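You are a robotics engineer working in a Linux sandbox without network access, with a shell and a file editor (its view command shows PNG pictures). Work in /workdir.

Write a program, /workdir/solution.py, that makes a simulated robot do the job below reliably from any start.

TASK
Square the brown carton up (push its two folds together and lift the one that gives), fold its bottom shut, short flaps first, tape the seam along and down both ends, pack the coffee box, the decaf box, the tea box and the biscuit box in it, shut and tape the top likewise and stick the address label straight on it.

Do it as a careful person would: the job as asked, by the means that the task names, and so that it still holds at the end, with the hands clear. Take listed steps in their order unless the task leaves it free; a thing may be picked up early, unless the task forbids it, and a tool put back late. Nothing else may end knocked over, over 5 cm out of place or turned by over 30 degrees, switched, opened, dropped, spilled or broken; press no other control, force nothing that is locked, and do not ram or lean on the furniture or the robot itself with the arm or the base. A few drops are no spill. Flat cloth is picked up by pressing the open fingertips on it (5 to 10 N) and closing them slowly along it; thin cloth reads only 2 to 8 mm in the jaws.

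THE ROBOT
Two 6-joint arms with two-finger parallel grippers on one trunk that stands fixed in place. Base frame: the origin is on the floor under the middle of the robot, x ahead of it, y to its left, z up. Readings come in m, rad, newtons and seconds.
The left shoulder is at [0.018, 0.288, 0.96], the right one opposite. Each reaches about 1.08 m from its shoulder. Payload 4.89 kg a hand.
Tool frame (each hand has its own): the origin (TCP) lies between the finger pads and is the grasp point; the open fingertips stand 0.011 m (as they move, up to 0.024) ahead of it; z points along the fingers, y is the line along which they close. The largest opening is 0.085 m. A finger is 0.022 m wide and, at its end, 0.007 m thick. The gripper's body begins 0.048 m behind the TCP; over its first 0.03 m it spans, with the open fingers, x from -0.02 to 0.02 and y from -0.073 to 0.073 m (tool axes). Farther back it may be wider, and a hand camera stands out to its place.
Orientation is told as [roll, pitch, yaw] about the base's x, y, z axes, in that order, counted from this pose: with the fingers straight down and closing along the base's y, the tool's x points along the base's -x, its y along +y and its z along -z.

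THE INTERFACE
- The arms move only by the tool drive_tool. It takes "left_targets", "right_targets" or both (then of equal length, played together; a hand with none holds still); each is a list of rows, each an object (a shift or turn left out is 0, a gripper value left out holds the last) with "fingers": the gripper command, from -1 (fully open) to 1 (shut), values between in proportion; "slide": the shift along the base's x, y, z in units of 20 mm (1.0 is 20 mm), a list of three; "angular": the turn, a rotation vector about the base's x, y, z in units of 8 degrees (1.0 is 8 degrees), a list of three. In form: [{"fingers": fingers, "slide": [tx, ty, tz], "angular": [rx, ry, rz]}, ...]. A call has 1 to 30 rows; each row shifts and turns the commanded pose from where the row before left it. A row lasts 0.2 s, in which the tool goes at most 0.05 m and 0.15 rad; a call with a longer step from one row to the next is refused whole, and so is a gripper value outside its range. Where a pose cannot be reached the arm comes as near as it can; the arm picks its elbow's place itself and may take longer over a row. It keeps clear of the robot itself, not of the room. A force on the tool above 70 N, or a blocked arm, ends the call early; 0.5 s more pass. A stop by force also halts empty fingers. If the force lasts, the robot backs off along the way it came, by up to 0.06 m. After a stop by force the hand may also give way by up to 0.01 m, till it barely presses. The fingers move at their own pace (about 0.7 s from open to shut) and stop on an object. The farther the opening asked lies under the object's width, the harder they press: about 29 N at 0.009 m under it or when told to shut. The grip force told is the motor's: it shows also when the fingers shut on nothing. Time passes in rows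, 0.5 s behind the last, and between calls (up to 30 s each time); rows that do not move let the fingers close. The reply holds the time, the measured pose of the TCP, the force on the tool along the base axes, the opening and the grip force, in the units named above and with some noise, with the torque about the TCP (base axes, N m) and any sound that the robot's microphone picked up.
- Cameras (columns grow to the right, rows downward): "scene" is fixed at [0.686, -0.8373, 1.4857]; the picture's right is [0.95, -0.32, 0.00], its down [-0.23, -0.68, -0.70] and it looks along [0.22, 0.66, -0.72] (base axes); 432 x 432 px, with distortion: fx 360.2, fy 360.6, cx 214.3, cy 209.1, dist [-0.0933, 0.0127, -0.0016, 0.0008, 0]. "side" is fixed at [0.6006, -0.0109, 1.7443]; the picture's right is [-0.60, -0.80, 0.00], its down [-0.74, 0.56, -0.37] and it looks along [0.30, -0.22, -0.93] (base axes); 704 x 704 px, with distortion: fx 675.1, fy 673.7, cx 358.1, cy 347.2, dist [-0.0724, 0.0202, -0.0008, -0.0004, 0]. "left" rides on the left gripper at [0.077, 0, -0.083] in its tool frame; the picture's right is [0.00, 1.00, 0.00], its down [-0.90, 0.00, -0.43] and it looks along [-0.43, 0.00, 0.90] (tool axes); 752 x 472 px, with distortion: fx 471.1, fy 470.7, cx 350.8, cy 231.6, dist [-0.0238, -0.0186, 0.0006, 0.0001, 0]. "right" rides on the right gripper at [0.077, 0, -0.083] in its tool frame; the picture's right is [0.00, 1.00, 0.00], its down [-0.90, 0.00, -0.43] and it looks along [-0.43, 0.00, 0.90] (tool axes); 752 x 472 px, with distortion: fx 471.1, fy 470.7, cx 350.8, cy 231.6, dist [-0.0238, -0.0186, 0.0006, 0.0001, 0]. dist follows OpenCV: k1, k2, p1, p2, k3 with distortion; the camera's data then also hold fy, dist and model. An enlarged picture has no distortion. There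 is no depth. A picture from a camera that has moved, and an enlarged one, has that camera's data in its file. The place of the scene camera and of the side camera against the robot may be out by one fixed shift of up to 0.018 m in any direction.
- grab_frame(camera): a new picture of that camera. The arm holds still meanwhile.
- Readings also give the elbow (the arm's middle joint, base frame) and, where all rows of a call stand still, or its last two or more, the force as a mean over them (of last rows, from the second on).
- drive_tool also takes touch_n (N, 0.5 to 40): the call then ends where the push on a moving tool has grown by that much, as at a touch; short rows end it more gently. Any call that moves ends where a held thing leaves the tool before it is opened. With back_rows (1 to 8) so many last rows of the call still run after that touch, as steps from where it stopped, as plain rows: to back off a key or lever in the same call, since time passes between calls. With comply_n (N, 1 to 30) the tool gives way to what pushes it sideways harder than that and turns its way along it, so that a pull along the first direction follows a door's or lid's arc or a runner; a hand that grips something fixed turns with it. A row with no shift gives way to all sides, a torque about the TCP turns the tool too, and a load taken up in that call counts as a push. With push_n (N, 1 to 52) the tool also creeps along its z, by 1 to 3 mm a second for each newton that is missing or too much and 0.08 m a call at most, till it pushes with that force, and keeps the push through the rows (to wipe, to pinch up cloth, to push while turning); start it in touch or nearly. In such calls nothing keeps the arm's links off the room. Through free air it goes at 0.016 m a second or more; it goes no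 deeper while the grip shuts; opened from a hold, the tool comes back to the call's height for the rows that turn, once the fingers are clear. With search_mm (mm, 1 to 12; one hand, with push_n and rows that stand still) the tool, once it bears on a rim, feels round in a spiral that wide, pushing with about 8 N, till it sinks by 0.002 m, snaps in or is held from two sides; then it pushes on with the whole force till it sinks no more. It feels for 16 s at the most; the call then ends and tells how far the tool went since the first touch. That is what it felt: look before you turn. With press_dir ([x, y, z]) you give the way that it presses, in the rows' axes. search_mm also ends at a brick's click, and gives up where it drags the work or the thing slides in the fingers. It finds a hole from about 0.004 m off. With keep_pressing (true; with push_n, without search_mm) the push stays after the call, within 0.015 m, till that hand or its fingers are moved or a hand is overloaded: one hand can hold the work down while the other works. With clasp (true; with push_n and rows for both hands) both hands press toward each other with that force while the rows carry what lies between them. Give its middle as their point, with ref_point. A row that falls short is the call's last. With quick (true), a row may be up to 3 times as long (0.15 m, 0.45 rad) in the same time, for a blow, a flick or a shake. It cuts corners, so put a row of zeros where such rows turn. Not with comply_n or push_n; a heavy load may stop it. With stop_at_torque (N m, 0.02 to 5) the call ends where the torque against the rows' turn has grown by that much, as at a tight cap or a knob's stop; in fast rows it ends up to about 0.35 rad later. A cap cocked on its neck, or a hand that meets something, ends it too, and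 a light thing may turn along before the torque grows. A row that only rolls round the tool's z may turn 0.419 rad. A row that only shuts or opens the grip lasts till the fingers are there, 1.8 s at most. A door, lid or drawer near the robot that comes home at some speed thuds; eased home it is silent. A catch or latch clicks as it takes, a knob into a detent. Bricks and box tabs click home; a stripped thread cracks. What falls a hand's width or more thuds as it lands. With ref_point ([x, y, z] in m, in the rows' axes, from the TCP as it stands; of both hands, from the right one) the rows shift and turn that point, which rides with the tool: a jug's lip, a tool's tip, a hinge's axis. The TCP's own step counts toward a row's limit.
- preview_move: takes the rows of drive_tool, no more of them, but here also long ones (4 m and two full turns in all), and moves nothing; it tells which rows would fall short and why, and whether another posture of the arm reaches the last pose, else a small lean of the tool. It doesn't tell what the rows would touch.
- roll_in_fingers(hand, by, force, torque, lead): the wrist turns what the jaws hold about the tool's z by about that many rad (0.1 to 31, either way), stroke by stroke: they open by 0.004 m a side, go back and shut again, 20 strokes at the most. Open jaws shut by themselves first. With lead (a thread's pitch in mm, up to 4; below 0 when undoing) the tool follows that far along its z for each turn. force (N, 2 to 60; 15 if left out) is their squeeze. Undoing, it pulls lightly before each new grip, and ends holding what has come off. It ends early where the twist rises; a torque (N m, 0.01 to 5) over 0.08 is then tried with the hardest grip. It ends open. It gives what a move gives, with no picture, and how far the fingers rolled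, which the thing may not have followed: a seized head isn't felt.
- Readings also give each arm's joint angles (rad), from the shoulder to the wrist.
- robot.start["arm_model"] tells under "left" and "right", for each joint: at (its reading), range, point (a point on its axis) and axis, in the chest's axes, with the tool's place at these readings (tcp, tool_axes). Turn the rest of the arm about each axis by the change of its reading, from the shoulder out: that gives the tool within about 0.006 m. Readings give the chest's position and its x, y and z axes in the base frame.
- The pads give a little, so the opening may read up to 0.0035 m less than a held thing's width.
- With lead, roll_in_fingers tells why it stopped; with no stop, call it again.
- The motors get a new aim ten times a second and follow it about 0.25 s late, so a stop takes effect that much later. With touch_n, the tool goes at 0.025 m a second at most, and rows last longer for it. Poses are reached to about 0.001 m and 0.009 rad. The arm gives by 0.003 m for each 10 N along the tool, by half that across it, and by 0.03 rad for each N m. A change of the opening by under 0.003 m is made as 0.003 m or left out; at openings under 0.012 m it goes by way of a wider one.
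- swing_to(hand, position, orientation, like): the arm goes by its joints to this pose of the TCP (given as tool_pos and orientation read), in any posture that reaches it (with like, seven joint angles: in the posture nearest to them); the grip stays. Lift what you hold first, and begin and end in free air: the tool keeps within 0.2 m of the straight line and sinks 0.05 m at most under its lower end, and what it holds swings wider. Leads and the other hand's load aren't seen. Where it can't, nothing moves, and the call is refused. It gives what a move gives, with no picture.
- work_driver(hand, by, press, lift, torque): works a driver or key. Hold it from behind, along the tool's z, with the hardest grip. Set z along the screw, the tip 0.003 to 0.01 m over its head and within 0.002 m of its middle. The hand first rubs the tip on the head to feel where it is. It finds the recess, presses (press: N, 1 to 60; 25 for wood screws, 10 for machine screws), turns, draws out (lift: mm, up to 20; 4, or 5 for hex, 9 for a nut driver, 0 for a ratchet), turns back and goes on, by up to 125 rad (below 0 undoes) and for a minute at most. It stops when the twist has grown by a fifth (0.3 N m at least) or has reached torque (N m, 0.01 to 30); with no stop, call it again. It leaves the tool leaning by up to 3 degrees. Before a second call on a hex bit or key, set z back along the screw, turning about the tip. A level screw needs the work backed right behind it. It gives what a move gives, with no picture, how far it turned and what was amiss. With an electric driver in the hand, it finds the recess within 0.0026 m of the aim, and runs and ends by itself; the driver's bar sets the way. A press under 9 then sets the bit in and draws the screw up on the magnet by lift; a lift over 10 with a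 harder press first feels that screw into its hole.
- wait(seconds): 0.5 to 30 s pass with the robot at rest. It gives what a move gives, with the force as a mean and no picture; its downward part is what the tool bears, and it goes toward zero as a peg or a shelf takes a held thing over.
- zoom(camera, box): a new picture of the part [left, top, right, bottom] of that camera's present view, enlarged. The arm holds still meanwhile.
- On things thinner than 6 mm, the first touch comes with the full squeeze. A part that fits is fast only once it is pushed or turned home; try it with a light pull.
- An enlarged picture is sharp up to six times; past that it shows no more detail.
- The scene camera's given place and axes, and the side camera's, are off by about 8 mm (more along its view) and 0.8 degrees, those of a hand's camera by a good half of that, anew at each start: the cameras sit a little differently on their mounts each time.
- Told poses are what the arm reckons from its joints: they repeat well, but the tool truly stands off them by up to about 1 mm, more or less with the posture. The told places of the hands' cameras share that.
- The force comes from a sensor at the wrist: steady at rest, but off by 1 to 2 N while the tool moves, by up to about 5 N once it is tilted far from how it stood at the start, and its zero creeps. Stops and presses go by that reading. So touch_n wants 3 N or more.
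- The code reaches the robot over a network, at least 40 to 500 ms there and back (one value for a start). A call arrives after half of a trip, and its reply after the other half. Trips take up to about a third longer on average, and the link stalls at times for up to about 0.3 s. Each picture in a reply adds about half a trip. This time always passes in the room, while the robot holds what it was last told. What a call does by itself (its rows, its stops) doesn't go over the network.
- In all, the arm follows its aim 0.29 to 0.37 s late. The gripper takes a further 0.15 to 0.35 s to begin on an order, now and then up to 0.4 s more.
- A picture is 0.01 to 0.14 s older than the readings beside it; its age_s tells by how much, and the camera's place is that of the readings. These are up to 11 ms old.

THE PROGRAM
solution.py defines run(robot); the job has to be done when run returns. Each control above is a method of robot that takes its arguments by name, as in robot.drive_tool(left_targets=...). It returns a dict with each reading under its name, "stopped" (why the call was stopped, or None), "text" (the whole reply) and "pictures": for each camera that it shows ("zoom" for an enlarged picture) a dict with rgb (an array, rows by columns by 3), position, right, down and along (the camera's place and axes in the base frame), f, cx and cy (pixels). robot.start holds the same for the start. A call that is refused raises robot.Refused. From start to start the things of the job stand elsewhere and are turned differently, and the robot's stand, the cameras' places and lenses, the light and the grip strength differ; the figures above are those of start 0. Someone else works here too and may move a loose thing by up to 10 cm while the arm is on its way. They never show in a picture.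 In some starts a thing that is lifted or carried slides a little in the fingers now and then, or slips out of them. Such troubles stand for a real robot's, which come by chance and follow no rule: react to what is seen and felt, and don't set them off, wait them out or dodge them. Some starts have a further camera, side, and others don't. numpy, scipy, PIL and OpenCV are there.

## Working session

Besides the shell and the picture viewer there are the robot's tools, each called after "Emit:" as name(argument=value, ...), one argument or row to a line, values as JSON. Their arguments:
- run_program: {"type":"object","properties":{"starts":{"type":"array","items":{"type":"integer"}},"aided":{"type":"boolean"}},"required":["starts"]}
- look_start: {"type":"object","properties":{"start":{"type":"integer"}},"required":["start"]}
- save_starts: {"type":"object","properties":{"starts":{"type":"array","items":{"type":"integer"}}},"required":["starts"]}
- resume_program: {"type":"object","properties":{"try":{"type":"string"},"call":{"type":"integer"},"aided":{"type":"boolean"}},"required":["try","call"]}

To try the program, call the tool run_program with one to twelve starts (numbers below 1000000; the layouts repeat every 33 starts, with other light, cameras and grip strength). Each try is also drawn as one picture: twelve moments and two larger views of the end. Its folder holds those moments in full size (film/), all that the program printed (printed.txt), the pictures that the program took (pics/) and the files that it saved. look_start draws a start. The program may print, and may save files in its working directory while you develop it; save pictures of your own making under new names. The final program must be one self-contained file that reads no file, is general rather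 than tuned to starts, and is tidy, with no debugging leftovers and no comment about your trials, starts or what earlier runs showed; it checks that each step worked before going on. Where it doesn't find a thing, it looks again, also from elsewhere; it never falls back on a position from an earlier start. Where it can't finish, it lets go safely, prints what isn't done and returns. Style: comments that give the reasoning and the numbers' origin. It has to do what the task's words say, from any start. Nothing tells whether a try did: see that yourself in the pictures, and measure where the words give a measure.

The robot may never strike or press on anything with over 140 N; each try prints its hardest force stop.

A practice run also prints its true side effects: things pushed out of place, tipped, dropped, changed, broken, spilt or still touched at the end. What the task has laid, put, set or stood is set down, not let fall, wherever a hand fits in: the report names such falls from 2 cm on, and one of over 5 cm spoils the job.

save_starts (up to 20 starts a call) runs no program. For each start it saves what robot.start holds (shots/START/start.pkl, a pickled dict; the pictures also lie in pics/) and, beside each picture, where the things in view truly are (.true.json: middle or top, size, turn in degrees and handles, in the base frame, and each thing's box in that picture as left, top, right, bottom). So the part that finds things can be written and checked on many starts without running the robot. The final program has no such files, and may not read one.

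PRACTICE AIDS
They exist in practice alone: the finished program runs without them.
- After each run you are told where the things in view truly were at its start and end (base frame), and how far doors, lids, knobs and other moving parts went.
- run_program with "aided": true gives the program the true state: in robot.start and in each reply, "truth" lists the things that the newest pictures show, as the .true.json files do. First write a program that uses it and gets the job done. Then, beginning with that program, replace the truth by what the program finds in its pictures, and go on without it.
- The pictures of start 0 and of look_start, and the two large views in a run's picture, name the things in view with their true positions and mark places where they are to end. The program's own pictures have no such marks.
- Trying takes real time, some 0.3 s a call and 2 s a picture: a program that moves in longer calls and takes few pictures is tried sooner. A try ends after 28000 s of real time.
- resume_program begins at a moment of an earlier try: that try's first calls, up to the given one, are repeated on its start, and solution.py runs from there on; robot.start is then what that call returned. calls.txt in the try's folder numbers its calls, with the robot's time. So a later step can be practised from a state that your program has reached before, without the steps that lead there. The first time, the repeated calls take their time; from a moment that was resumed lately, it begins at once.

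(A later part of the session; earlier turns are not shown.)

```bash
cd /workdir && cat src/d_job.py | head -700
```

```text
# ---------------------------------------------------------------- the job

# The seam is turned this far from the bench's edge: then the right wrist, which follows the
# gun to the carton's left end, stays clear of the left arm, which holds the carton there.
WORK_YAW = 19.0
WORK_INSET = 0.09  # the carton's middle from the bench's edge: as near as it stands safely
OVERVIEWS = (0.0, 0.06, -0.04)  # how far the views of the whole bench are shifted, one after the other
PINCHED = 0.02     # how much of the label's 30 mm overhang goes between the fingers


def end_axes(hand, tilt, roll=0.0):
    """A hand at the carton's end: fingers side by side along it, wrist tilted outward."""
    return rot(Y, roll) @ rot(X, -SIDE[hand] * tilt) @ rot(Z, -SIDE[hand] * 90) @ DOWN


def edge_at(point, axes, opening):
    """The pose that puts the inner edge of the fingertips (in end_axes) on a point."""
    return tip_at(point, axes, opening, -HALF_FINGER)


def pinch_axes(hand, pitch):
    """A hand that points along x, pitched down, with one finger above the other and its camera outward."""
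    return rot(Y, pitch - 90) @ rot(Z, -SIDE[hand] * 90) @ DOWN


def flat_block(place):
    return centred_block(place, 2 * HALF_TUBE, 2 * HALF_FLAT, 0.013)


def gun_blocks(place):
    """The handle, the roll and the nose."""
    return [Block(place, (-0.065, -0.012, 0), (0.065, 0.012, 0.045)),
            Block(place, (0.062, -0.032, 0), (0.178, 0.084, 0.058)),
            Block(place, (0.178, -0.047, 0), (0.241, 0.02, 0.058))]


def gun_balls(grasp):
    """The gun in the axes of a hand that holds it, with room under the nose, which may droop in the fingers."""
    roll = np.c_[wheel(GUN_HUB, 0.034, [0])[::2], np.full(9, 0.03)]
    balls = np.vstack([rod((-0.055, 0, 0.03), (0.06, 0, 0.03), 0.017), roll,
                       *(rod((0.185, -0.015, z), (0.225, -0.033, z), 0.014) for z in (-0.01, 0.014, 0.044))])
    return placed(balls - (*grasp.p, 0), 0, grasp.R.T)


class Box(namedtuple("Box", "place size")):
    """One of the goods: the middle of the face that it lies on, and its size as it lies."""

    def block(self):
        return centred_block(self.place, *self.size)

    @property
    def tumbled(self):
        return self.size[2] > min(self.size)


# A thing in a hand: grasp is the hand's pose in the thing's axes, source where the thing lay.
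Carried = namedtuple("Carried", "name hand grasp source")


class Job:
    def __init__(self, robot):
        self.arms, self.eyes = Arms(robot), Eyes(robot)
        self.bench = None        # Block; its place lies on the near edge
        self.carton = None       # Place under the middle of its walls
        self.shape = None        # Shape that it has now
        self.spot = None         # Place where it is worked
        self.gun = self.gun_home = self.label = None
        self.boxes = {}          # those that are neither packed nor carried
        self.packed = []
        self.carried = None      # stays set for a thing that has slipped out, until it is found
        self.strips = Counter()  # of tape laid, by the way the carton stood

    # ------------------------------------------------------------ getting about

    def obstacles(self, but=None):
        if self.bench is None:  # before the survey: keep well above any bench in reach
            return [Block(Place((0.4, 0, 0), 0), (0, -1, 0), (1, 1, 0.9))]
        blocks = {"bench": [self.bench], "carton": self.shape.blocks(self.carton),
                  "feeder": [centred_block(self.label, LABEL_LONG, 0.12, LABEL_HEIGHT)],
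                  "gun": gun_blocks(self.gun) if self.gun else [],
                  # The sheet of instructions and the wall stand behind the things of the job.
                  "back": [Block(self.bench.place, (0.4, -1.5, 0), (1, self.label.origin[1] + 0.05, 0.42))]}
        blocks.update({name: [box.block()] for name, box in self.boxes.items()})
        return [block for name, group in blocks.items() if name != but for block in group]

    def travel(self, hand, pose, room=0.02, **how):
        """Go through free air. The other hand, if idle, gives way where it leaves too little room."""
        arms, other = self.arms, OTHER[hand]
        path = arms.route(hand, pose, self.obstacles())
        if (path is None or arms.apart(hand, pose) < room) and other not in arms.pressing:
            self.rest(other)
            path = arms.route(hand, pose, self.obstacles())
        if path is None:
            raise Trouble(f"no free way for the {hand} hand to {np.round(pose.p, 2)}")
        arms.follow({hand: path}, **how)

    def rest(self, hand):
        path = self.arms.route(hand, Pose(vec(0.48, 0.42 * SIDE[hand], 1.15), DOWN), self.obstacles())
        if path:
            self.arms.follow({hand: path})

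    def above(self, hand, pose, height):
        """The pose lifted, and tilted toward the shoulder if the arm needs that up there."""
        tip = pose.p + pose.R[:, 2] * tip_length(pose.w) + Z * height
        return tip_at(tip, leaning_to_reach(hand, [tip], pose.R, pose.w), pose.w)

    def snap(self, hand):
        other = OTHER[hand]
        return self.eyes.picture(hand, self.arms.pose(hand), arm_balls(other, self.arms.aim[other]))

    def look(self, hand, eye, target, spin=0.0):
        """A picture of a target from a point, or from as near to it as the arm reaches."""
        back = unit((SHOULDER[hand] - eye) * (1, 1, 0))
        for drawn in np.arange(0, 0.4, 0.03):
            pose = camera_pose(eye + back * drawn, target, spin)
            if in_reach(hand, pose, 0.02):
                break
        self.travel(hand, pose, room=0.05)
        return self.snap(hand)

    # ------------------------------------------------------------ finding things

    def overview(self, shift=0.0):
        """Two pictures from high up, which together show all of the bench within reach."""
        return [self.look(hand, vec(0.56 + shift, y, 1.3 - shift), vec(0.8 + shift, y, BENCH_GUESS))
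                for hand, y in ((LEFT, 0.15 + shift), (RIGHT, -0.42 - shift))]

    def survey(self):
        # Views of the same things with the hand turned far both ways show how its camera really sits.
        pictures = [self.look(hand, vec(x, SIDE[hand] * y, 1.16), vec(0.85, 0, BENCH_GUESS), SIDE[hand] * spin)
                    for hand in HANDS for x, y, spin in ((0.64, 0.34, -65), (0.56, -0.06, 50))]
        pictures += self.overview()
        self.eyes.calibrate(pictures)
        self.take_stock(pictures)
        # Everything is seen from above, so its place depends on the bench's height: feel for that.
        on_bench = next(tip_at(place.origin, DOWN, 0.0) for place in self.free_places(0.06, 0.12, self.carton.origin)
                        if place.yaw == 0 and in_reach(LEFT, Pose(place.at(z=0.11), DOWN), 0.025))
        self.travel(LEFT, moved(on_bench, Z * 0.06), room=0.12)
        lower = self.arms.feel(LEFT, on_bench, -Z, within=0.03)
        self.arms.go(LEFT, moved(on_bench, Z * 0.08))
        if lower is None or lower < -0.03:
            raise Trouble("the bench is not where it seemed to be")
        if abs(lower) > 0.002:
            self.eyes.height -= lower
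            self.take_stock(pictures)
        self.gun_home = self.gun

    def take_stock(self, pictures):
        for shift in OVERVIEWS:
            if shift:
                pictures += self.overview(shift)
            bench = self.eyes.bench(pictures)
            if bench is None:
                continue
            found = {name: self.eyes.find(name, pictures, bench) for name in PARTS}
            if all(agreement > SEEN for _, agreement in found.values()):
                self.bench, self.shape = bench, Shape("flat")
                self.carton, self.gun, self.label = (found[name][0] for name in ("carton", "gun", "label"))
                self.boxes = {name: Box(found[name][0], size) for name, size in BOXES.items()}
                return
        raise Trouble("the bench, with everything for the job on it, is not to be seen")

    def find_again(self, name, pictures, guess):
        """The gun or the label near a point in close pictures; failing that, anywhere on the bench."""
        area = centred_block(Place(guess, 0), 0.3, 0.3, 0)
        for shift in (None, *OVERVIEWS):
            if shift is not None:
                pictures, area = self.overview(shift), self.bench
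            place, agreement = self.eyes.find(name, pictures, area)
            if agreement > SEEN:
                return place
        raise Trouble(f"the {name} is not to be seen")

    def find_box(self, name, pictures, area, size, base):
        """The box, taken to lie in some way at some height, and how well the pictures agree with that."""
        place, agreement = self.eyes.find(name, pictures, area, box_parts(size, base))
        return Box(Place(place.at(z=base), place.yaw), size), agreement

    def search_box(self, name, point):
        """Look for a box that may have tumbled, and may lie on card or on another box."""
        length, width, height = BOXES[name]
        is_open = self.shape.kind == "upright"

        def views():
            for near in [point] + [self.carton.origin] * is_open:
                below = Place((*near[:2], self.eyes.height), 0)
                yield ([self.look(hand, below.at(-0.04, SIDE[hand] * 0.06, 0.42), below.at(0.03)) for hand in HANDS],
                       centred_block(below, 0.36, 0.4, 0))
            for shift in OVERVIEWS:
                yield self.overview(shift), self.bench

        for pictures, area in views():
            guesses = [(area, 0)] + [(area, 0.01)] * (self.shape.kind == "flat")
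            guesses += [(box.block(), box.size[2]) for box in self.boxes.values()]
            guesses += [(self.inside(), 2 * CARD + base) for base in (0, BOXES["coffee"][2])] * is_open
            box, agreement = max((self.find_box(name, pictures, area, size, base) for area, base in guesses
                                  for size in ((length, width, height), (length, height, width), (width, height, length))),
                                 key=lambda found: found[1])
            if agreement > SEEN:
                return box
        raise Trouble(f"the {name} box is not to be seen")

    def see_carton(self, *shapes):
        """Measure the carton from both sides. Tells whether it is of the kind of the first shape."""
        pictures, shapes = [], shapes or self.shape.foldings()
        for back, out, up in ((0.15, 0.22, 0.4), (0.22, 0.08, 0.46)):
            base = Place(self.carton.origin + Z * shapes[0].middle * 0.8, 0)
            for hand in HANDS:  # aimed a little high, since the fingers hide the picture's far part
                pictures.append(self.look(hand, base.at(-back, SIDE[hand] * out, up), base.at(0, 0, 0.07),
                                          -SIDE[hand] * math.degrees(math.atan2(out, back))))
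            found = self.eyes.carton(pictures, self.bench.place.origin, self.carton, shapes)
            if found:
                self.carton, self.shape = found
                return self.shape.kind == shapes[0].kind
        raise Trouble("the carton does not look as it should")

    # ------------------------------------------------------------ boxes

    def inside(self):
        return centred_block(self.carton, 2 * HALF_WIDE, 2 * HALF_LONG, 0)

    def in_carton(self, box):
        return self.shape.kind == "upright" and bool(np.all(np.abs(self.carton.local(box.place.origin)[:2]) < (HALF_WIDE, HALF_LONG)))

    def box_grasps(self, name, upright=False):
        """For each hand that can take a box across its width, its best pose in the box's axes; the better hand first.

        The hand stands 12 mm off the middle toward its camera, which is what lets it set the box
        near the carton's end, and takes only the top 22 mm, which keeps its knuckles high.
        """
        place, (_, width, height) = box = self.boxes[name]
        around, scored = self.obstacles(but=name), []
        tight = -0.012 if self.in_carton(box) else -0.002  # open flaps give way
        leans = [(0, 0)] if upright else itertools.product((0, 12, -12, 24, -24, 36, -36), (0, 6, -6, 12, -12))
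        for (pitch, tilt), spin, hand, spare in itertools.product(leans, (0, 180), HANDS, (0.02, 0.012)):
            axes = rot(Z, spin) @ rot(X, tilt) @ rot(Y, pitch) @ DOWN
            grasp = tip_at(rot(Z, spin) @ vec(-0.012, 0, height - 0.022), axes, width)._replace(w=width + spare)
            pose = place.pose(grasp)
            if in_reach(hand, pose) and in_reach(hand, moved(pose, Z * 0.06), 0.006):
                balls = arm_balls(hand, pose)
                room = min(block.gap(balls) for block in around)
                if room > tight:
                    scored.append((min(room, 0.006) * 1000 + spare * 100 - abs(pitch) / 8 - abs(tilt) / 2
                                   - abs(posture(hand, pose).q[5]) / 3, hand, grasp))
        grasps = {}
        for _, hand, grasp in sorted(scored, key=lambda entry: -entry[0]):
            grasps.setdefault(hand, grasp)
        return grasps

    def take_box(self, name, hand, upright=False):
        """Look at a box from close by and lift it. Tells whether it is in the hand."""
        arms, before = self.arms, self.boxes[name]
        length, width, height = before.size
        lift = 0.2 if self.in_carton(before) else 0.06
        pose = before.place.pose(self.box_grasps(name, upright)[hand])
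        self.travel(hand, self.above(hand, pose._replace(w=OPEN), lift + 0.09), room=0.2)
        box, agreement = self.find_box(name, [self.snap(hand)], centred_block(before.place, 0.25, 0.25, 0),
                                       before.size, before.place.origin[2] - self.eyes.height)
        if agreement > SEEN:
            self.boxes[name] = box
            grasp = self.box_grasps(name, upright).get(hand)
            if grasp is None or not box.place.near(before.place, 0.025, 20, 180):
                return False
            pose = box.place.pose(grasp)
            self.travel(hand, self.above(hand, pose, lift - 0.015), room=0.08)
            blocked = arms.follow({hand: [moved(pose, Z * 0.045), pose]}, step=0.005, touch=8)
            core = corners((-1, 0, 1), (-1, 1), (0, 1)) * (length / 2 - 0.012, width / 2 - 0.012, height - 0.024) + Z * 0.012
            # 4 mm under its width holds the box with little more than the least force of the jaws.
            taken = not blocked and arms.take(hand, width, width - 0.004, np.c_[(core - grasp.p) @ grasp.R, np.full(len(core), 0.014)])
            if taken:
                self.carried = Carried(name, hand, grasp._replace(w=width - 0.004), self.boxes.pop(name))
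                pose = pose._replace(w=width - 0.004)
            else:
                arms.grip(hand, pose.w)
            arms.follow({hand: [moved(arms.aim[hand], Z * 0.03), self.above(hand, pose, lift)]}, step=0.015)
            if taken:
                return True
        self.boxes[name] = self.search_box(name, before.place.origin)
< truncated lines 279-448 >
....1) for place in way[2::2]])
            self.see_carton(Shape("flat"))
            if self.carton.near(goal, 0.015, 4):
                return
            if not self.carton.near(way[0], 0.025, 8):
                continue
            way = [Place(place.origin + (self.carton.origin - way[0].origin) * (1 - share), place.yaw)
                   for place, share in zip(way, np.linspace(0, 1, 13))]
            paths = {}
            for hand in HANDS:
                tips = [place.at(0, SIDE[hand] * 0.16, 0.009) for place in way]
                axes = leaning_to_reach(hand, tips + [tips[0] + Z * 0.05], end_axes(hand, 8), 0.0)
                paths[hand] = [tip_at(tip, axes, 0.0) for tip in tips]
                self.travel(hand, moved(paths[hand][0], Z * 0.05))
            for hand in HANDS:
                lower = arms.feel(hand, paths[hand][0], -Z)
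                if lower is None:
                    raise Trouble("the flat carton is not felt")
                paths[hand] = [moved(pose, -Z * (lower + 14 * GIVE)) for pose in paths[hand]]
            arms.follow({hand: paths[hand][:1] for hand in HANDS}, step=0.003)
            arms.follow(paths, step=0.008)
            arms.follow({hand: [moved(paths[hand][-1], Z * 0.06)] for hand in HANDS}, step=0.02)
            self.carton = goal
        raise Trouble("the flat carton does not come to the work spot")

    def open_up(self):
        """Push the folds together and swing the right one, which is hinged to the upper layer, up.

        The left fingertips' edge bears on the lower layer and the right one's on the upper:
        pushed at other heights, the flat card only closes more tightly.
        """
        arms, place, pair = self.arms, self.carton, 0.05
        is_flat = self.shape.kind == "flat"
        first, gap = (13, 0.008) if is_flat else (self.shape.shear, 0.005)
        fold = gap + HALF_LONG + HALF_WIDE * (1 if is_flat else cos(first))

        def fingers(hand, y, z, tilt):
            return place.pose(edge_at(vec(0, y, z), end_axes(hand, tilt), pair))

        def backstop(y, tilt):  # the fingers' outer corners stay on the bench as they tilt
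            return fingers(LEFT, y, 2 * HALF_FINGER * sin(tilt) + sag[LEFT] - 0.0003, tilt)

        def swung(angle, radius):
            return fingers(RIGHT, fold + 0.003 - 2 * HALF_LONG - radius * cos(angle), CARD + radius * sin(angle),
                           np.interp(angle, [80, 110], [12, 0]))

        sag, tilts = {}, {LEFT: 8, RIGHT: 12} if is_flat else {LEFT: 8}
        beside = {hand: fingers(hand, SIDE[hand] * fold, 2 * HALF_FINGER * sin(tilt), tilt) for hand, tilt in tilts.items()}
        for hand in beside:
            self.travel(hand, self.above(hand, beside[hand], 0.07))
        for hand in beside:
            lower = arms.feel(hand, beside[hand], -Z, within=0.02)
            if lower is None or lower < -0.003:  # it stands on the card: the carton has been moved
                return arms.follow({h: [moved(arms.aim[h], Z * 0.06)] for h in beside})
            sag[hand] = -lower
        arms.go(LEFT, backstop(fold, 8), step=0.003)
        if is_flat:
            right = fold - 2 * HALF_FLAT
            arms.feel(RIGHT, fingers(RIGHT, right, 0.0095 + sag[RIGHT], 12), place.axes[:, 1], 2 * gap + 0.002, 5)
            self.shape = Shape("tube", shear=first)
            # A lift of 12 mm takes the layers past their dead point; about 18 N then opens them.
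            arms.go(RIGHT, fingers(RIGHT, right + 0.005, 0.0095 + sag[RIGHT], 12), step=0.003)
            arms.go(RIGHT, fingers(RIGHT, right + 0.006, 0.0215, 12), step=0.004)
            arms.follow({LEFT: [backstop(fold - 0.005, 8)], RIGHT: [fingers(RIGHT, right + 0.011, 0.0215, 12)]}, step=0.001)
            arms.follow({LEFT: [backstop(fold, 8)], RIGHT: [fingers(RIGHT, right + 0.006, 0.0265, 12)]}, step=0.001)
        else:
            self.travel(RIGHT, swung(first, 0.19))
            arms.go(RIGHT, swung(first, 0.1465), step=0.005)
        # A radius 3 mm short keeps the edge in the fold. At 7 mm short it presses with 15 N, and the
        # bench's friction then holds the 2.5 N of the creases when the left hand has to make way.
        angles = span(first, 96, 4)
        arms.follow({LEFT: [backstop(fold + np.interp(a, [40, 96], [0.002, 0.006]), np.interp(a, [40, 75, 96], [8, 19, 30]))
                            for a in angles], RIGHT: [swung(a, np.interp(a, [65, 88], [0.1465, 0.143])) for a in angles]})
        arms.pressing[RIGHT] = arms.aim[RIGHT]
        away = moved(arms.aim[LEFT], place.axes @ vec(0, 0.01, 0.01))
        arms.follow({LEFT: [away, moved(away, place.axes @ vec(0, 0.02, 0.06)), moved(away, place.axes @ vec(0, 0.14, 0.2))]})
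        # The creases spring back by half, so the walls are taken well past square.
        arms.follow({RIGHT: [swung(a, np.interp(a, [100, 115], [0.143, 0.145])) for a in span(96, 124, 4)]
                     + [swung(a, np.interp(a, [64, 100], [0.15, 0.145])) for a in span(120, 64, 6)]})
        arms.shift(RIGHT, place.axes @ vec(0, -0.03, 0.04))
        self.carton, self.shape = place.shifted(y=fold - HALF_LONG - HALF_WIDE * cos(62)), Shape("tube", shear=62)

    def square(self):
        """Open the carton and stand it on its top flaps."""
        shapes = {Shape("flat"), Shape("tube", shear=62), Shape("inverted", shear=80)}
        for _ in range(6):
            if self.shape.kind != "flat":
                self.see_carton(self.shape, *shapes - {self.shape})
            if self.shape.kind == "inverted":
                return
            if self.shape.kind == "flat":
                self.bring_flat()
                self.open_up()
            elif self.shape.shear < 54:  # the fingers would slide off walls so slanted, and squash it
                self.clear([centred_block(self.carton, 0.28, 0.5, 0.1)])
                self.open_up()
            else:
                self.clasp(self.spot, 90)
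                self.shape = Shape("inverted", shear=80)
        raise Trouble("the carton does not open")

    def clasp(self, goal, turn=0):
        """Clasp the carton by its end walls and move it to a goal, turning it away from the robot.

        The hands turn with it, so they begin tilted toward the robot, the more the farther off it stands.
        """
        arms, start, squared = self.arms, self.carton, self.shape._replace(shear=90)
        outline = np.vstack(squared.parts())[:, ::2] - (0, squared.middle)
        low, clear = self.shape.middle - squared.middle, 0.02  # a sheared carton squares up in the clasp

        def hands(share, gap, lift):
            place, angle = start.toward(goal, share), turn * share
            height = (outline @ vec(sin(angle), -cos(angle))).max() + lift
            return {hand: place.pose(edge_at(vec(0, SIDE[hand] * (HALF_LONG + CARD + gap), height),
                                             end_axes(hand, 33, angle - first), 0.0)) for hand in HANDS}

        def drive(*poses, **how):
            arms.follow({hand: [pose[hand] for pose in poses] for hand in HANDS}, **how)

        for first in range(58 if turn else 30, 84, 4):
            if all(in_reach(hand, hands(share, gap, clear)[hand], 0.006) for hand in HANDS for share in (0, 1) for gap in (0, 0.05)):
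                break
        for hand, pose in hands(0, 0.045, low + clear).items():
            self.travel(hand, pose)
        drive(hands(0, 0.02, low), step=0.02)
        drive(hands(0, -0.004, low), hands(0, -0.004, clear), step=0.005)  # about 12 N
        # It is turned clear of the bench: scraping on that, it would twist back between the fingertips.
        drive(*(hands(share, -0.004, clear) for share in np.linspace(0, 1, 24)))
        drive(hands(1, -0.004, 0), hands(1, 0.004, 0), hands(1, 0.02, 0), hands(1, 0.05, clear), step=0.006)
        self.carton = goal

    def tip_over(self, before, after):
        """Give the carton a quarter turn away from the robot, from one shape to the next."""
        if self.see_carton(before, after):
            self.clasp(self.spot, 90)
            self.shape = after
            if not self.see_carton(after, before):
                raise Trouble("the carton has not turned")

    def settle(self):
        """See where the carton stands, and bring it back if it has strayed from the work spot."""
        for _ in range(3):
            self.see_carton()
            if self.carton.near(self.spot.shifted(turn=2), 0.025, 6):  # folding turns it a little to the left
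                return
            self.clasp(self.spot)
        raise Trouble("the carton does not stay at the work spot")

    # ------------------------------------------------------------ folding

    def fold_short_flaps(self, most):
        """Fold both short flaps at once, so that the pushes cancel, and leave the right hand on them."""
        arms, pair = self.arms, 0.04

        def on_flap(hand, angle, radius=0.058, tilt=None, gap=0.0):
            axes = end_axes(hand, np.interp(angle, [0, 90], [30, 18]) if tilt is None else tilt)
            along, out = vec(0, -SIDE[hand] * sin(angle), cos(angle)), vec(0, SIDE[hand] * cos(angle), sin(angle))
            point = vec(0, SIDE[hand] * HALF_LONG, self.shape.middle + SHORT_HINGE) + along * radius
            return self.carton.pose(tip_at(point + out * (CARD + HALF_FINGER * abs(out @ axes[:, 0]) + gap), axes, pair))

        for hand in HANDS:
            self.travel(hand, on_flap(hand, 0, gap=0.03))
        angles = (*span(-10, most, 5), *span(most, 88, 8))
        arms.follow({hand: [on_flap(hand, a) for a in angles] for hand in HANDS})
        # The left hand keeps its flap down from near the crease, leaning out of the right one's way.
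        arms.follow({LEFT: [on_flap(LEFT, 88, 0.03, 48)], RIGHT: [on_flap(RIGHT, 88)]}, step=0.008)
        arms.pressing[LEFT] = arms.aim[LEFT]
        arms.follow({RIGHT: [on_flap(RIGHT, a) for a in span(88, 40, 10)] + [on_flap(RIGHT, 40, 0.1, gap=0.03)]})

        def astride(y, height):  # beyond the seam, where the near flap does not reach
            point = vec(0.042, y, self.shape.middle + SHORT_HINGE + CARD + height)
            return self.carton.pose(tip_at(point, rot(Z, spin) @ DOWN, OPEN))

        # The camera goes behind, as nearly as the wrist's range allows.
        for spin in (180, 185, 175, 190, 170, 195, 165, 200, 160):
            if all(in_reach(RIGHT, astride(y, 0)) and abs(posture(RIGHT, astride(y, 0)).q[5]) < 2.91 for y in (0, -0.025)):
                break
        self.travel(RIGHT, self.above(RIGHT, astride(-0.025, 0), 0.1))
        arms.follow({RIGHT: [astride(-0.025, 0.05), astride(-0.02, 0.03), astride(-0.008, 0.012), astride(0, -0.003)]},
                    step=0.008)
        arms.pressing[RIGHT] = arms.aim[RIGHT]
        arms.follow({LEFT: [on_flap(LEFT, 88, 0.03, 48, 0.015), on_flap(LEFT, 30, 0.05, 48, 0.04)]}, step=0.02)

    def fold_long_flap(self, hand, side, y, axes):
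        """Press on a long flap's edge and lead it down. A plain push would only slide the carton.

        axes gives the hand's axes for each angle of the flap. Gives the way to let the flap up again.
        """
        arms = self.arms

        def on_edge(angle, radius, lift=0.0):
            along, out = vec(-side * sin(angle), 0, cos(angle)), vec(side * cos(angle), 0, sin(angle))
            point = vec(side * HALF_WIDE, y, self.shape.middle + LONG_HINGE + lift) + along * radius + out * CARD
            return self.carton.pose(tip_at(point, axes(angle), 0.0))

        self.travel(hand, self.above(hand, on_edge(0, FLAP), 0.025))
        lower = arms.feel(hand, on_edge(0, FLAP), -Z)
        if lower is None:
            raise Trouble("a long flap is not where it should be")
        # 3 mm inside the edge gives about 10 N, enough to hold the carton by friction.
        arms.follow({hand: [on_edge(a, np.interp(a, [30, 60, 90], [0.072, 0.068, 0.06]),
                                    -lower * max(0, 1 - a / 90) + 0.004 * max(0, a / 30 - 2)) for a in span(0, 92, 3)]})
        arms.pressing[hand] = arms.aim[hand]
        return [on_edge(a, 0.062, 0.006) for a in span(90, 35, 12)] + [on_edge(25, 0.07, 0.04)]

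    def fold(self, most):
        """Short flaps, near flap, far flap. Let go, the long ones spring halfway back."""
        arms = self.arms
        for _ in range(4):
            self.settle()
            near_done, far_done = self.shape.near > 0, self.shape.far > 0
            if near_done and far_done:
                return
            if not (near_done or far_done):
                self.fold_short_flaps(most)
            if not near_done:
                leave = self.fold_long_flap(LEFT, -1, 0.068, lambda angle: rot(X, -20) @ rot(Y, -20 - angle / 5) @ DOWN)
                if RIGHT in arms.pressing:  # even when it has sprung back, that flap keeps the short ones down
                    arms.go(RIGHT, self.above(RIGHT, arms.aim[RIGHT], 0.11), step=0.02)
                arms.follow({LEFT: leave}, step=0.02)
            if not far_done:
                top = self.carton.at(HALF_WIDE, -0.03, self.shape.middle + HALF_TUBE + 0.01)
                axes = self.carton.axes.T @ leaning_to_reach(RIGHT, [top], self.carton.axes @ DOWN, 0.0)
                arms.follow({RIGHT: self.fold_long_flap(RIGHT, 1, -0.03, lambda angle: axes)}, step=0.02)
        raise Trouble("the flaps do not fold")

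    def hold_seam(self):
        """Press both long flaps flat near the left end, with a finger on each."""
        arms = self.arms
        hold = self.carton.pose(tip_at(vec(0, 0.085, self.shape.middle + HALF_SHUT), end_axes(LEFT, 25), 0.064))
        self.travel(LEFT, moved(hold, Z * 0.08))
        zero = arms.force(LEFT)
        arms.go(LEFT, hold, step=0.01)
        arms.bear(LEFT, moved(hold, -Z * 0.007), -Z, 24, zero)
        if abs(arms.pose(LEFT).p[2] - hold.p[2]) > 0.006:
            raise Trouble("the flaps do not lie flat")
        self.shape = self.shape._replace(short=90, near=90, far=90)

    # ------------------------------------------------------------ taping

    def gun_way(self, place, grasp):
        """Poses that roll the gripped gun up on the edge of its nose, lift it and swing it to the right.

        Lifted level, it would turn in a weak grip under its own weight, which lies 70 mm ahead of
        the fingers. Rolled by 55 degrees it bears mostly on one jaw. So it goes level only for want of room.
        """
        around, shares = self.obstacles(but="gun"), np.linspace(0, 1, 12)
        for yaw in (0, -15, -30, -45):
            turns = [rot(Z, yaw * share) @ rot(X, 55 * share) for share in shares]
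            way = [Pose(GUN_NOSE + turn @ (grasp.p - GUN_NOSE), turn @ grasp.R, 0.0) for turn in turns]
            way += [Pose(way[-1].p + Z * 0.19 * share, rot(Z, yaw - (70 + yaw) * share) @ rot(X, 55 + 15 * share) @ grasp.R, 0.0)
                    for share in shares[1:]]
            way = [place.pose(pose) for pose in way]
```

```bash
cd /workdir && sed -n 276,450p src/d_job.py
```

```text
            if taken:
                return True
        self.boxes[name] = self.search_box(name, before.place.origin)
        return False

    def set_down(self, pose, opening, force=3.5, lowest=0.05):
        """Lower what is carried until it stands, at a pose of the hand or at most so much lower, and open."""
        arms, hand = self.arms, self.carried.hand
        stands = arms.feel(hand, pose, -Z, force=force) is not None or arms.shift(hand, -Z * 0.04, step=0.004, touch=force)
        if not stands or arms.aim[hand].p[2] < pose.p[2] - lowest:
            raise Trouble(f"the {self.carried.name} does not come to stand where it should")
        arms.load[hand] = self.carried = None
        arms.grip(hand, opening)

    def free_places(self, length, width, near, keep_clear=(), but=None):
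        """Places on the bench where there is room for a rectangle, the nearest first."""
        around = self.obstacles(but)[1:] + [centred_block(self.carton, 0.15, 0.22, 0.1), *keep_clear,
                                            Block(self.gun_home or self.gun, (-0.08, -0.08, 0), (0.24, 0.14, 0.1))]  # where the gun swings
        xs, ys = np.arange(0.06, 0.34, 0.015), np.arange(self.bench.low[1] + 0.06, self.bench.high[1] - 0.055, 0.015)
        points = sorted((self.bench.place.at(x, y) for x in xs for y in ys), key=lambda p: np.linalg.norm(p - near))
        for point, yaw in itertools.product(points, (0, 90, 180, 270)):
            outline = centred_block(Place(point, yaw), length, width, 0).foot()
            if all(block.gap(outline) > 0 for block in around):
                yield Place(point, yaw)

    def parking(self, carried, keep_clear):
        """The nearest place for a box, with room for the fingers, and the hand's pose there; or None.

        A box that has tumbled is set on its edge, tipped past its balance, so that it ends flat.
        """
        name, hand, grasp, box = carried
        length, width, height = box.size
        if box.tumbled:
            tip = rot(X, 50)
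            grasp, width = Pose(tip @ (grasp.p + Y * width / 2) + Y * height / 2, tip @ grasp.R, grasp.w), height
        around = self.obstacles(but=name)
        for place in self.free_places(length + 0.016, width + 0.05, box.place.origin, keep_clear, but=name):
            pose = place.pose(grasp)
            if all(in_reach(hand, each, 0.025) for each in (pose, moved(pose, Z * 0.06))) and any(
                    in_reach(either, Pose(place.at(z=0.1), DOWN), 0.025) for either in HANDS):
                balls = arm_balls(hand, pose._replace(w=box.size[1] + 0.02))
                if min(block.gap(balls) for block in around) > 0:
                    return place, pose
        return None

    def move_box(self, name, keep_clear):
        """Put a box out of the way, flat on the bench and where it can be taken upright."""
        grasps = self.box_grasps(name)
        if not grasps:
            return self.drag_box(name)
        hand = next((hand for hand, grasp in grasps.items()
                     if self.parking(Carried(name, hand, grasp, self.boxes[name]), keep_clear)), None)
        if hand is None:
            raise Trouble(f"no room for the {name} box")
        if self.take_box(name, hand):
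            self.park_box(keep_clear)

    def park_box(self, keep_clear):
        name, hand, grasp, box = self.carried
        place, pose = self.parking(self.carried, keep_clear) or (box.place, box.place.pose(grasp))
        self.travel(hand, moved(pose, Z * 0.05), room=0.08, step=0.03)
        self.set_down(pose, box.size[1] + 0.016)
        self.boxes[name] = Box(place, BOXES[name])
        self.arms.shift(hand, Z * 0.02 - pose.R[:, 2] * 0.045, step=0.015)
        if box.tumbled:
            self.boxes[name] = self.search_box(name, place.origin)

    def drag_box(self, name):
        """Draw a box that lies too far off nearer, with a fingertip on its top."""
        place, size = box = self.boxes[name]
        hand = min(HANDS, key=lambda h: np.linalg.norm(place.origin - SHOULDER[h]))
        outline, around = box.block().foot(), self.obstacles(but=name)[1:]
        back = unit((SHOULDER[hand] - place.origin) * (1, 1, 0))
        way = max((rot(Z, angle) @ back * 0.07 for angle in (0, 20, -20, 40, -40, 60, -60)),
                  key=lambda by: min(0.01, *(block.gap(outline + (*(by * share), 0))
                                             for block in around for share in (0.5, 1))))
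        top = place.at(z=size[2]) - back * 0.008
        pose = tip_at(top, leaning_to_reach(hand, [top + Z * 0.04], DOWN, 0.0), 0.0)
        self.travel(hand, moved(pose, Z * 0.04), room=0.15)
        if self.arms.feel(hand, moved(pose, Z * 0.005), -Z) is not None:
            self.arms.shift(hand, -Z * 0.003, step=0.003)
            self.arms.shift(hand, way, step=0.008)
        self.arms.shift(hand, Z * 0.04)
        self.boxes[name] = self.search_box(name, place.origin + way)

    def clear(self, zones):
        """Move the boxes out of some blocks of the bench, and lay those flat that have tumbled."""
        for _ in range(14):
            gaps = {name: min(zone.gap(box.block().foot()) for zone in zones) for name, box in self.boxes.items()}
            amiss = [name for name, box in self.boxes.items()
                     if gaps[name] <= 0 or box.tumbled or box.place.origin[2] > self.eyes.height + 0.003]
            if not amiss:
                return
            self.move_box(min(amiss, key=lambda name: (not self.box_grasps(name), gaps[name])), zones)
        raise Trouble("the boxes stay in the way")

    def work_zone(self):
        """Room for the flat carton at the work spot and for the fingers at its folds; later, for it to stand."""
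        if self.shape.kind == "upright":
            return centred_block(self.carton, 0.17, 0.24, 0.1)
        return Block(self.spot, (-0.14, -0.31, 0), (0.14, 0.19, 0.1))

    def seat(self):
        """The end of the carton where the next box goes, and the height of its underside."""
        return (1, -1)[len(self.packed) % 2], 2 * CARD + (BOXES["coffee"][2] if len(self.packed) >= 2 else 0)

    def lies_well(self, box):
        """Whether a box in the carton lies low enough, and leaves room for those still to come."""
        side, floor = self.seat()
        x, y, z = self.carton.local(box.place.points(box_parts(box.size)[0])).T
        aside = (side * y).min() > -0.003
        if len(self.packed) >= 2:
            return z.max() < HALF_SHUT + SHORT_HINGE and (len(self.packed) == 3 or aside)
        return not box.tumbled and z.min() < floor + 0.01 and aside and abs(x.mean()) < 0.02

    def put_in(self):
        """Set the carried box on its seat, and see how it has come to lie."""
        name, hand, grasp, _ = self.carried
        arms, (side, floor) = self.arms, self.seat()
        # The camera goes toward the carton's middle; the boxes' ends stay 10 mm apart.
        place = Place(self.carton.at(0, side * 0.05, floor), self.carton.yaw - side * 90 * np.sign(grasp.R[0, 0]))
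        pose, rim = place.pose(grasp), HALF_SHUT + HALF_TUBE - floor
        self.travel(hand, self.above(hand, pose, rim + 0.025), room=0.15, step=0.03)
        if arms.follow({hand: [self.above(hand, pose, rim - 0.07), moved(pose, Z * 0.03)]}, step=0.005, touch=8):
            raise Trouble(f"the {name} box does not go in")
        self.set_down(pose, BOXES[name][1] + 0.012, lowest=floor - CARD)  # any lower, it would stand on the bench
        self.boxes[name], pose = Box(place, BOXES[name]), pose._replace(w=arms.aim[hand].w)
        arms.follow({hand: [self.above(hand, pose, rim - 0.07), self.above(hand, pose, rim + 0.01)]}, step=0.02)
        box, agreement = self.find_box(name, [self.snap(hand)], self.inside(), BOXES[name], floor)
        if agreement > SEEN:
            self.boxes[name] = box

    def pack(self):
        """Two stacks of two on the carton's middle line: only there do the knuckles fit in."""
        self.settle()
        for name in list(BOXES)[len(self.packed):]:
            for _ in range(10):
                if self.in_carton(self.boxes[name]) and (self.lies_well(self.boxes[name]) or not self.box_grasps(name)):
                    break
                self.clear([centred_block(self.carton, 0.15, 0.22, 0.1)])
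                grasps = self.box_grasps(name, upright=True)
                if not grasps:
                    self.move_box(name, [self.work_zone()])
                elif self.take_box(name, next(iter(grasps)), upright=True):
                    self.put_in()
            else:
                raise Trouble(f"the {name} box could not be packed")
            del self.boxes[name]
            self.packed.append(name)

    # ------------------------------------------------------------ squaring

    def choose_spot(self):
        """As far to the right, away from the boxes, as the left arm and the gun allow."""
        edge = self.bench.place
        for y in np.arange(-0.2, 0.1, 0.01):
            spot = Place(edge.at(WORK_INSET, y), WORK_YAW)
            farthest = spot.pose(Pose(vec(0, -0.04, 0.13), rot(Z, -90) @ DOWN))  # the left hand, packing
            fold = Block(spot, (-0.14, -0.31, 0), (0.14, 0, 0.1)).foot()
            if in_reach(LEFT, farthest, 0.016) and min(block.gap(fold) for block in gun_blocks(self.gun)) > 0.01:
                return spot
        raise Trouble("no room to work in")

    def bring_flat(self):
        """Slide the flat carton to the work spot, under a fingertip of each hand."""
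        arms, goal = self.arms, self.spot.shifted(y=-HALF_WIDE)
        fixed = [*gun_blocks(self.gun), centred_block(self.label, 0.11, 0.11, LABEL_HEIGHT)]
        for _ in range(6):
            ways = [[self.carton.toward(goal, share, share ** late) for share in np.linspace(0, 1, 13)]
                    for late in (1, 2, 4, 0.5)]
            way = max(ways, key=lambda places: min(0.01, *(block.gap(flat_block(place).foot())
                                                           for place in places[1:] for block in fixed)))
            self.clear([self.work_zone()] + [centred_block(place, 0.27, 0.39, 0.1) for place in way[2::2]])
            self.see_carton(Shape("flat"))
            if self.carton.near(goal, 0.015, 4):
```

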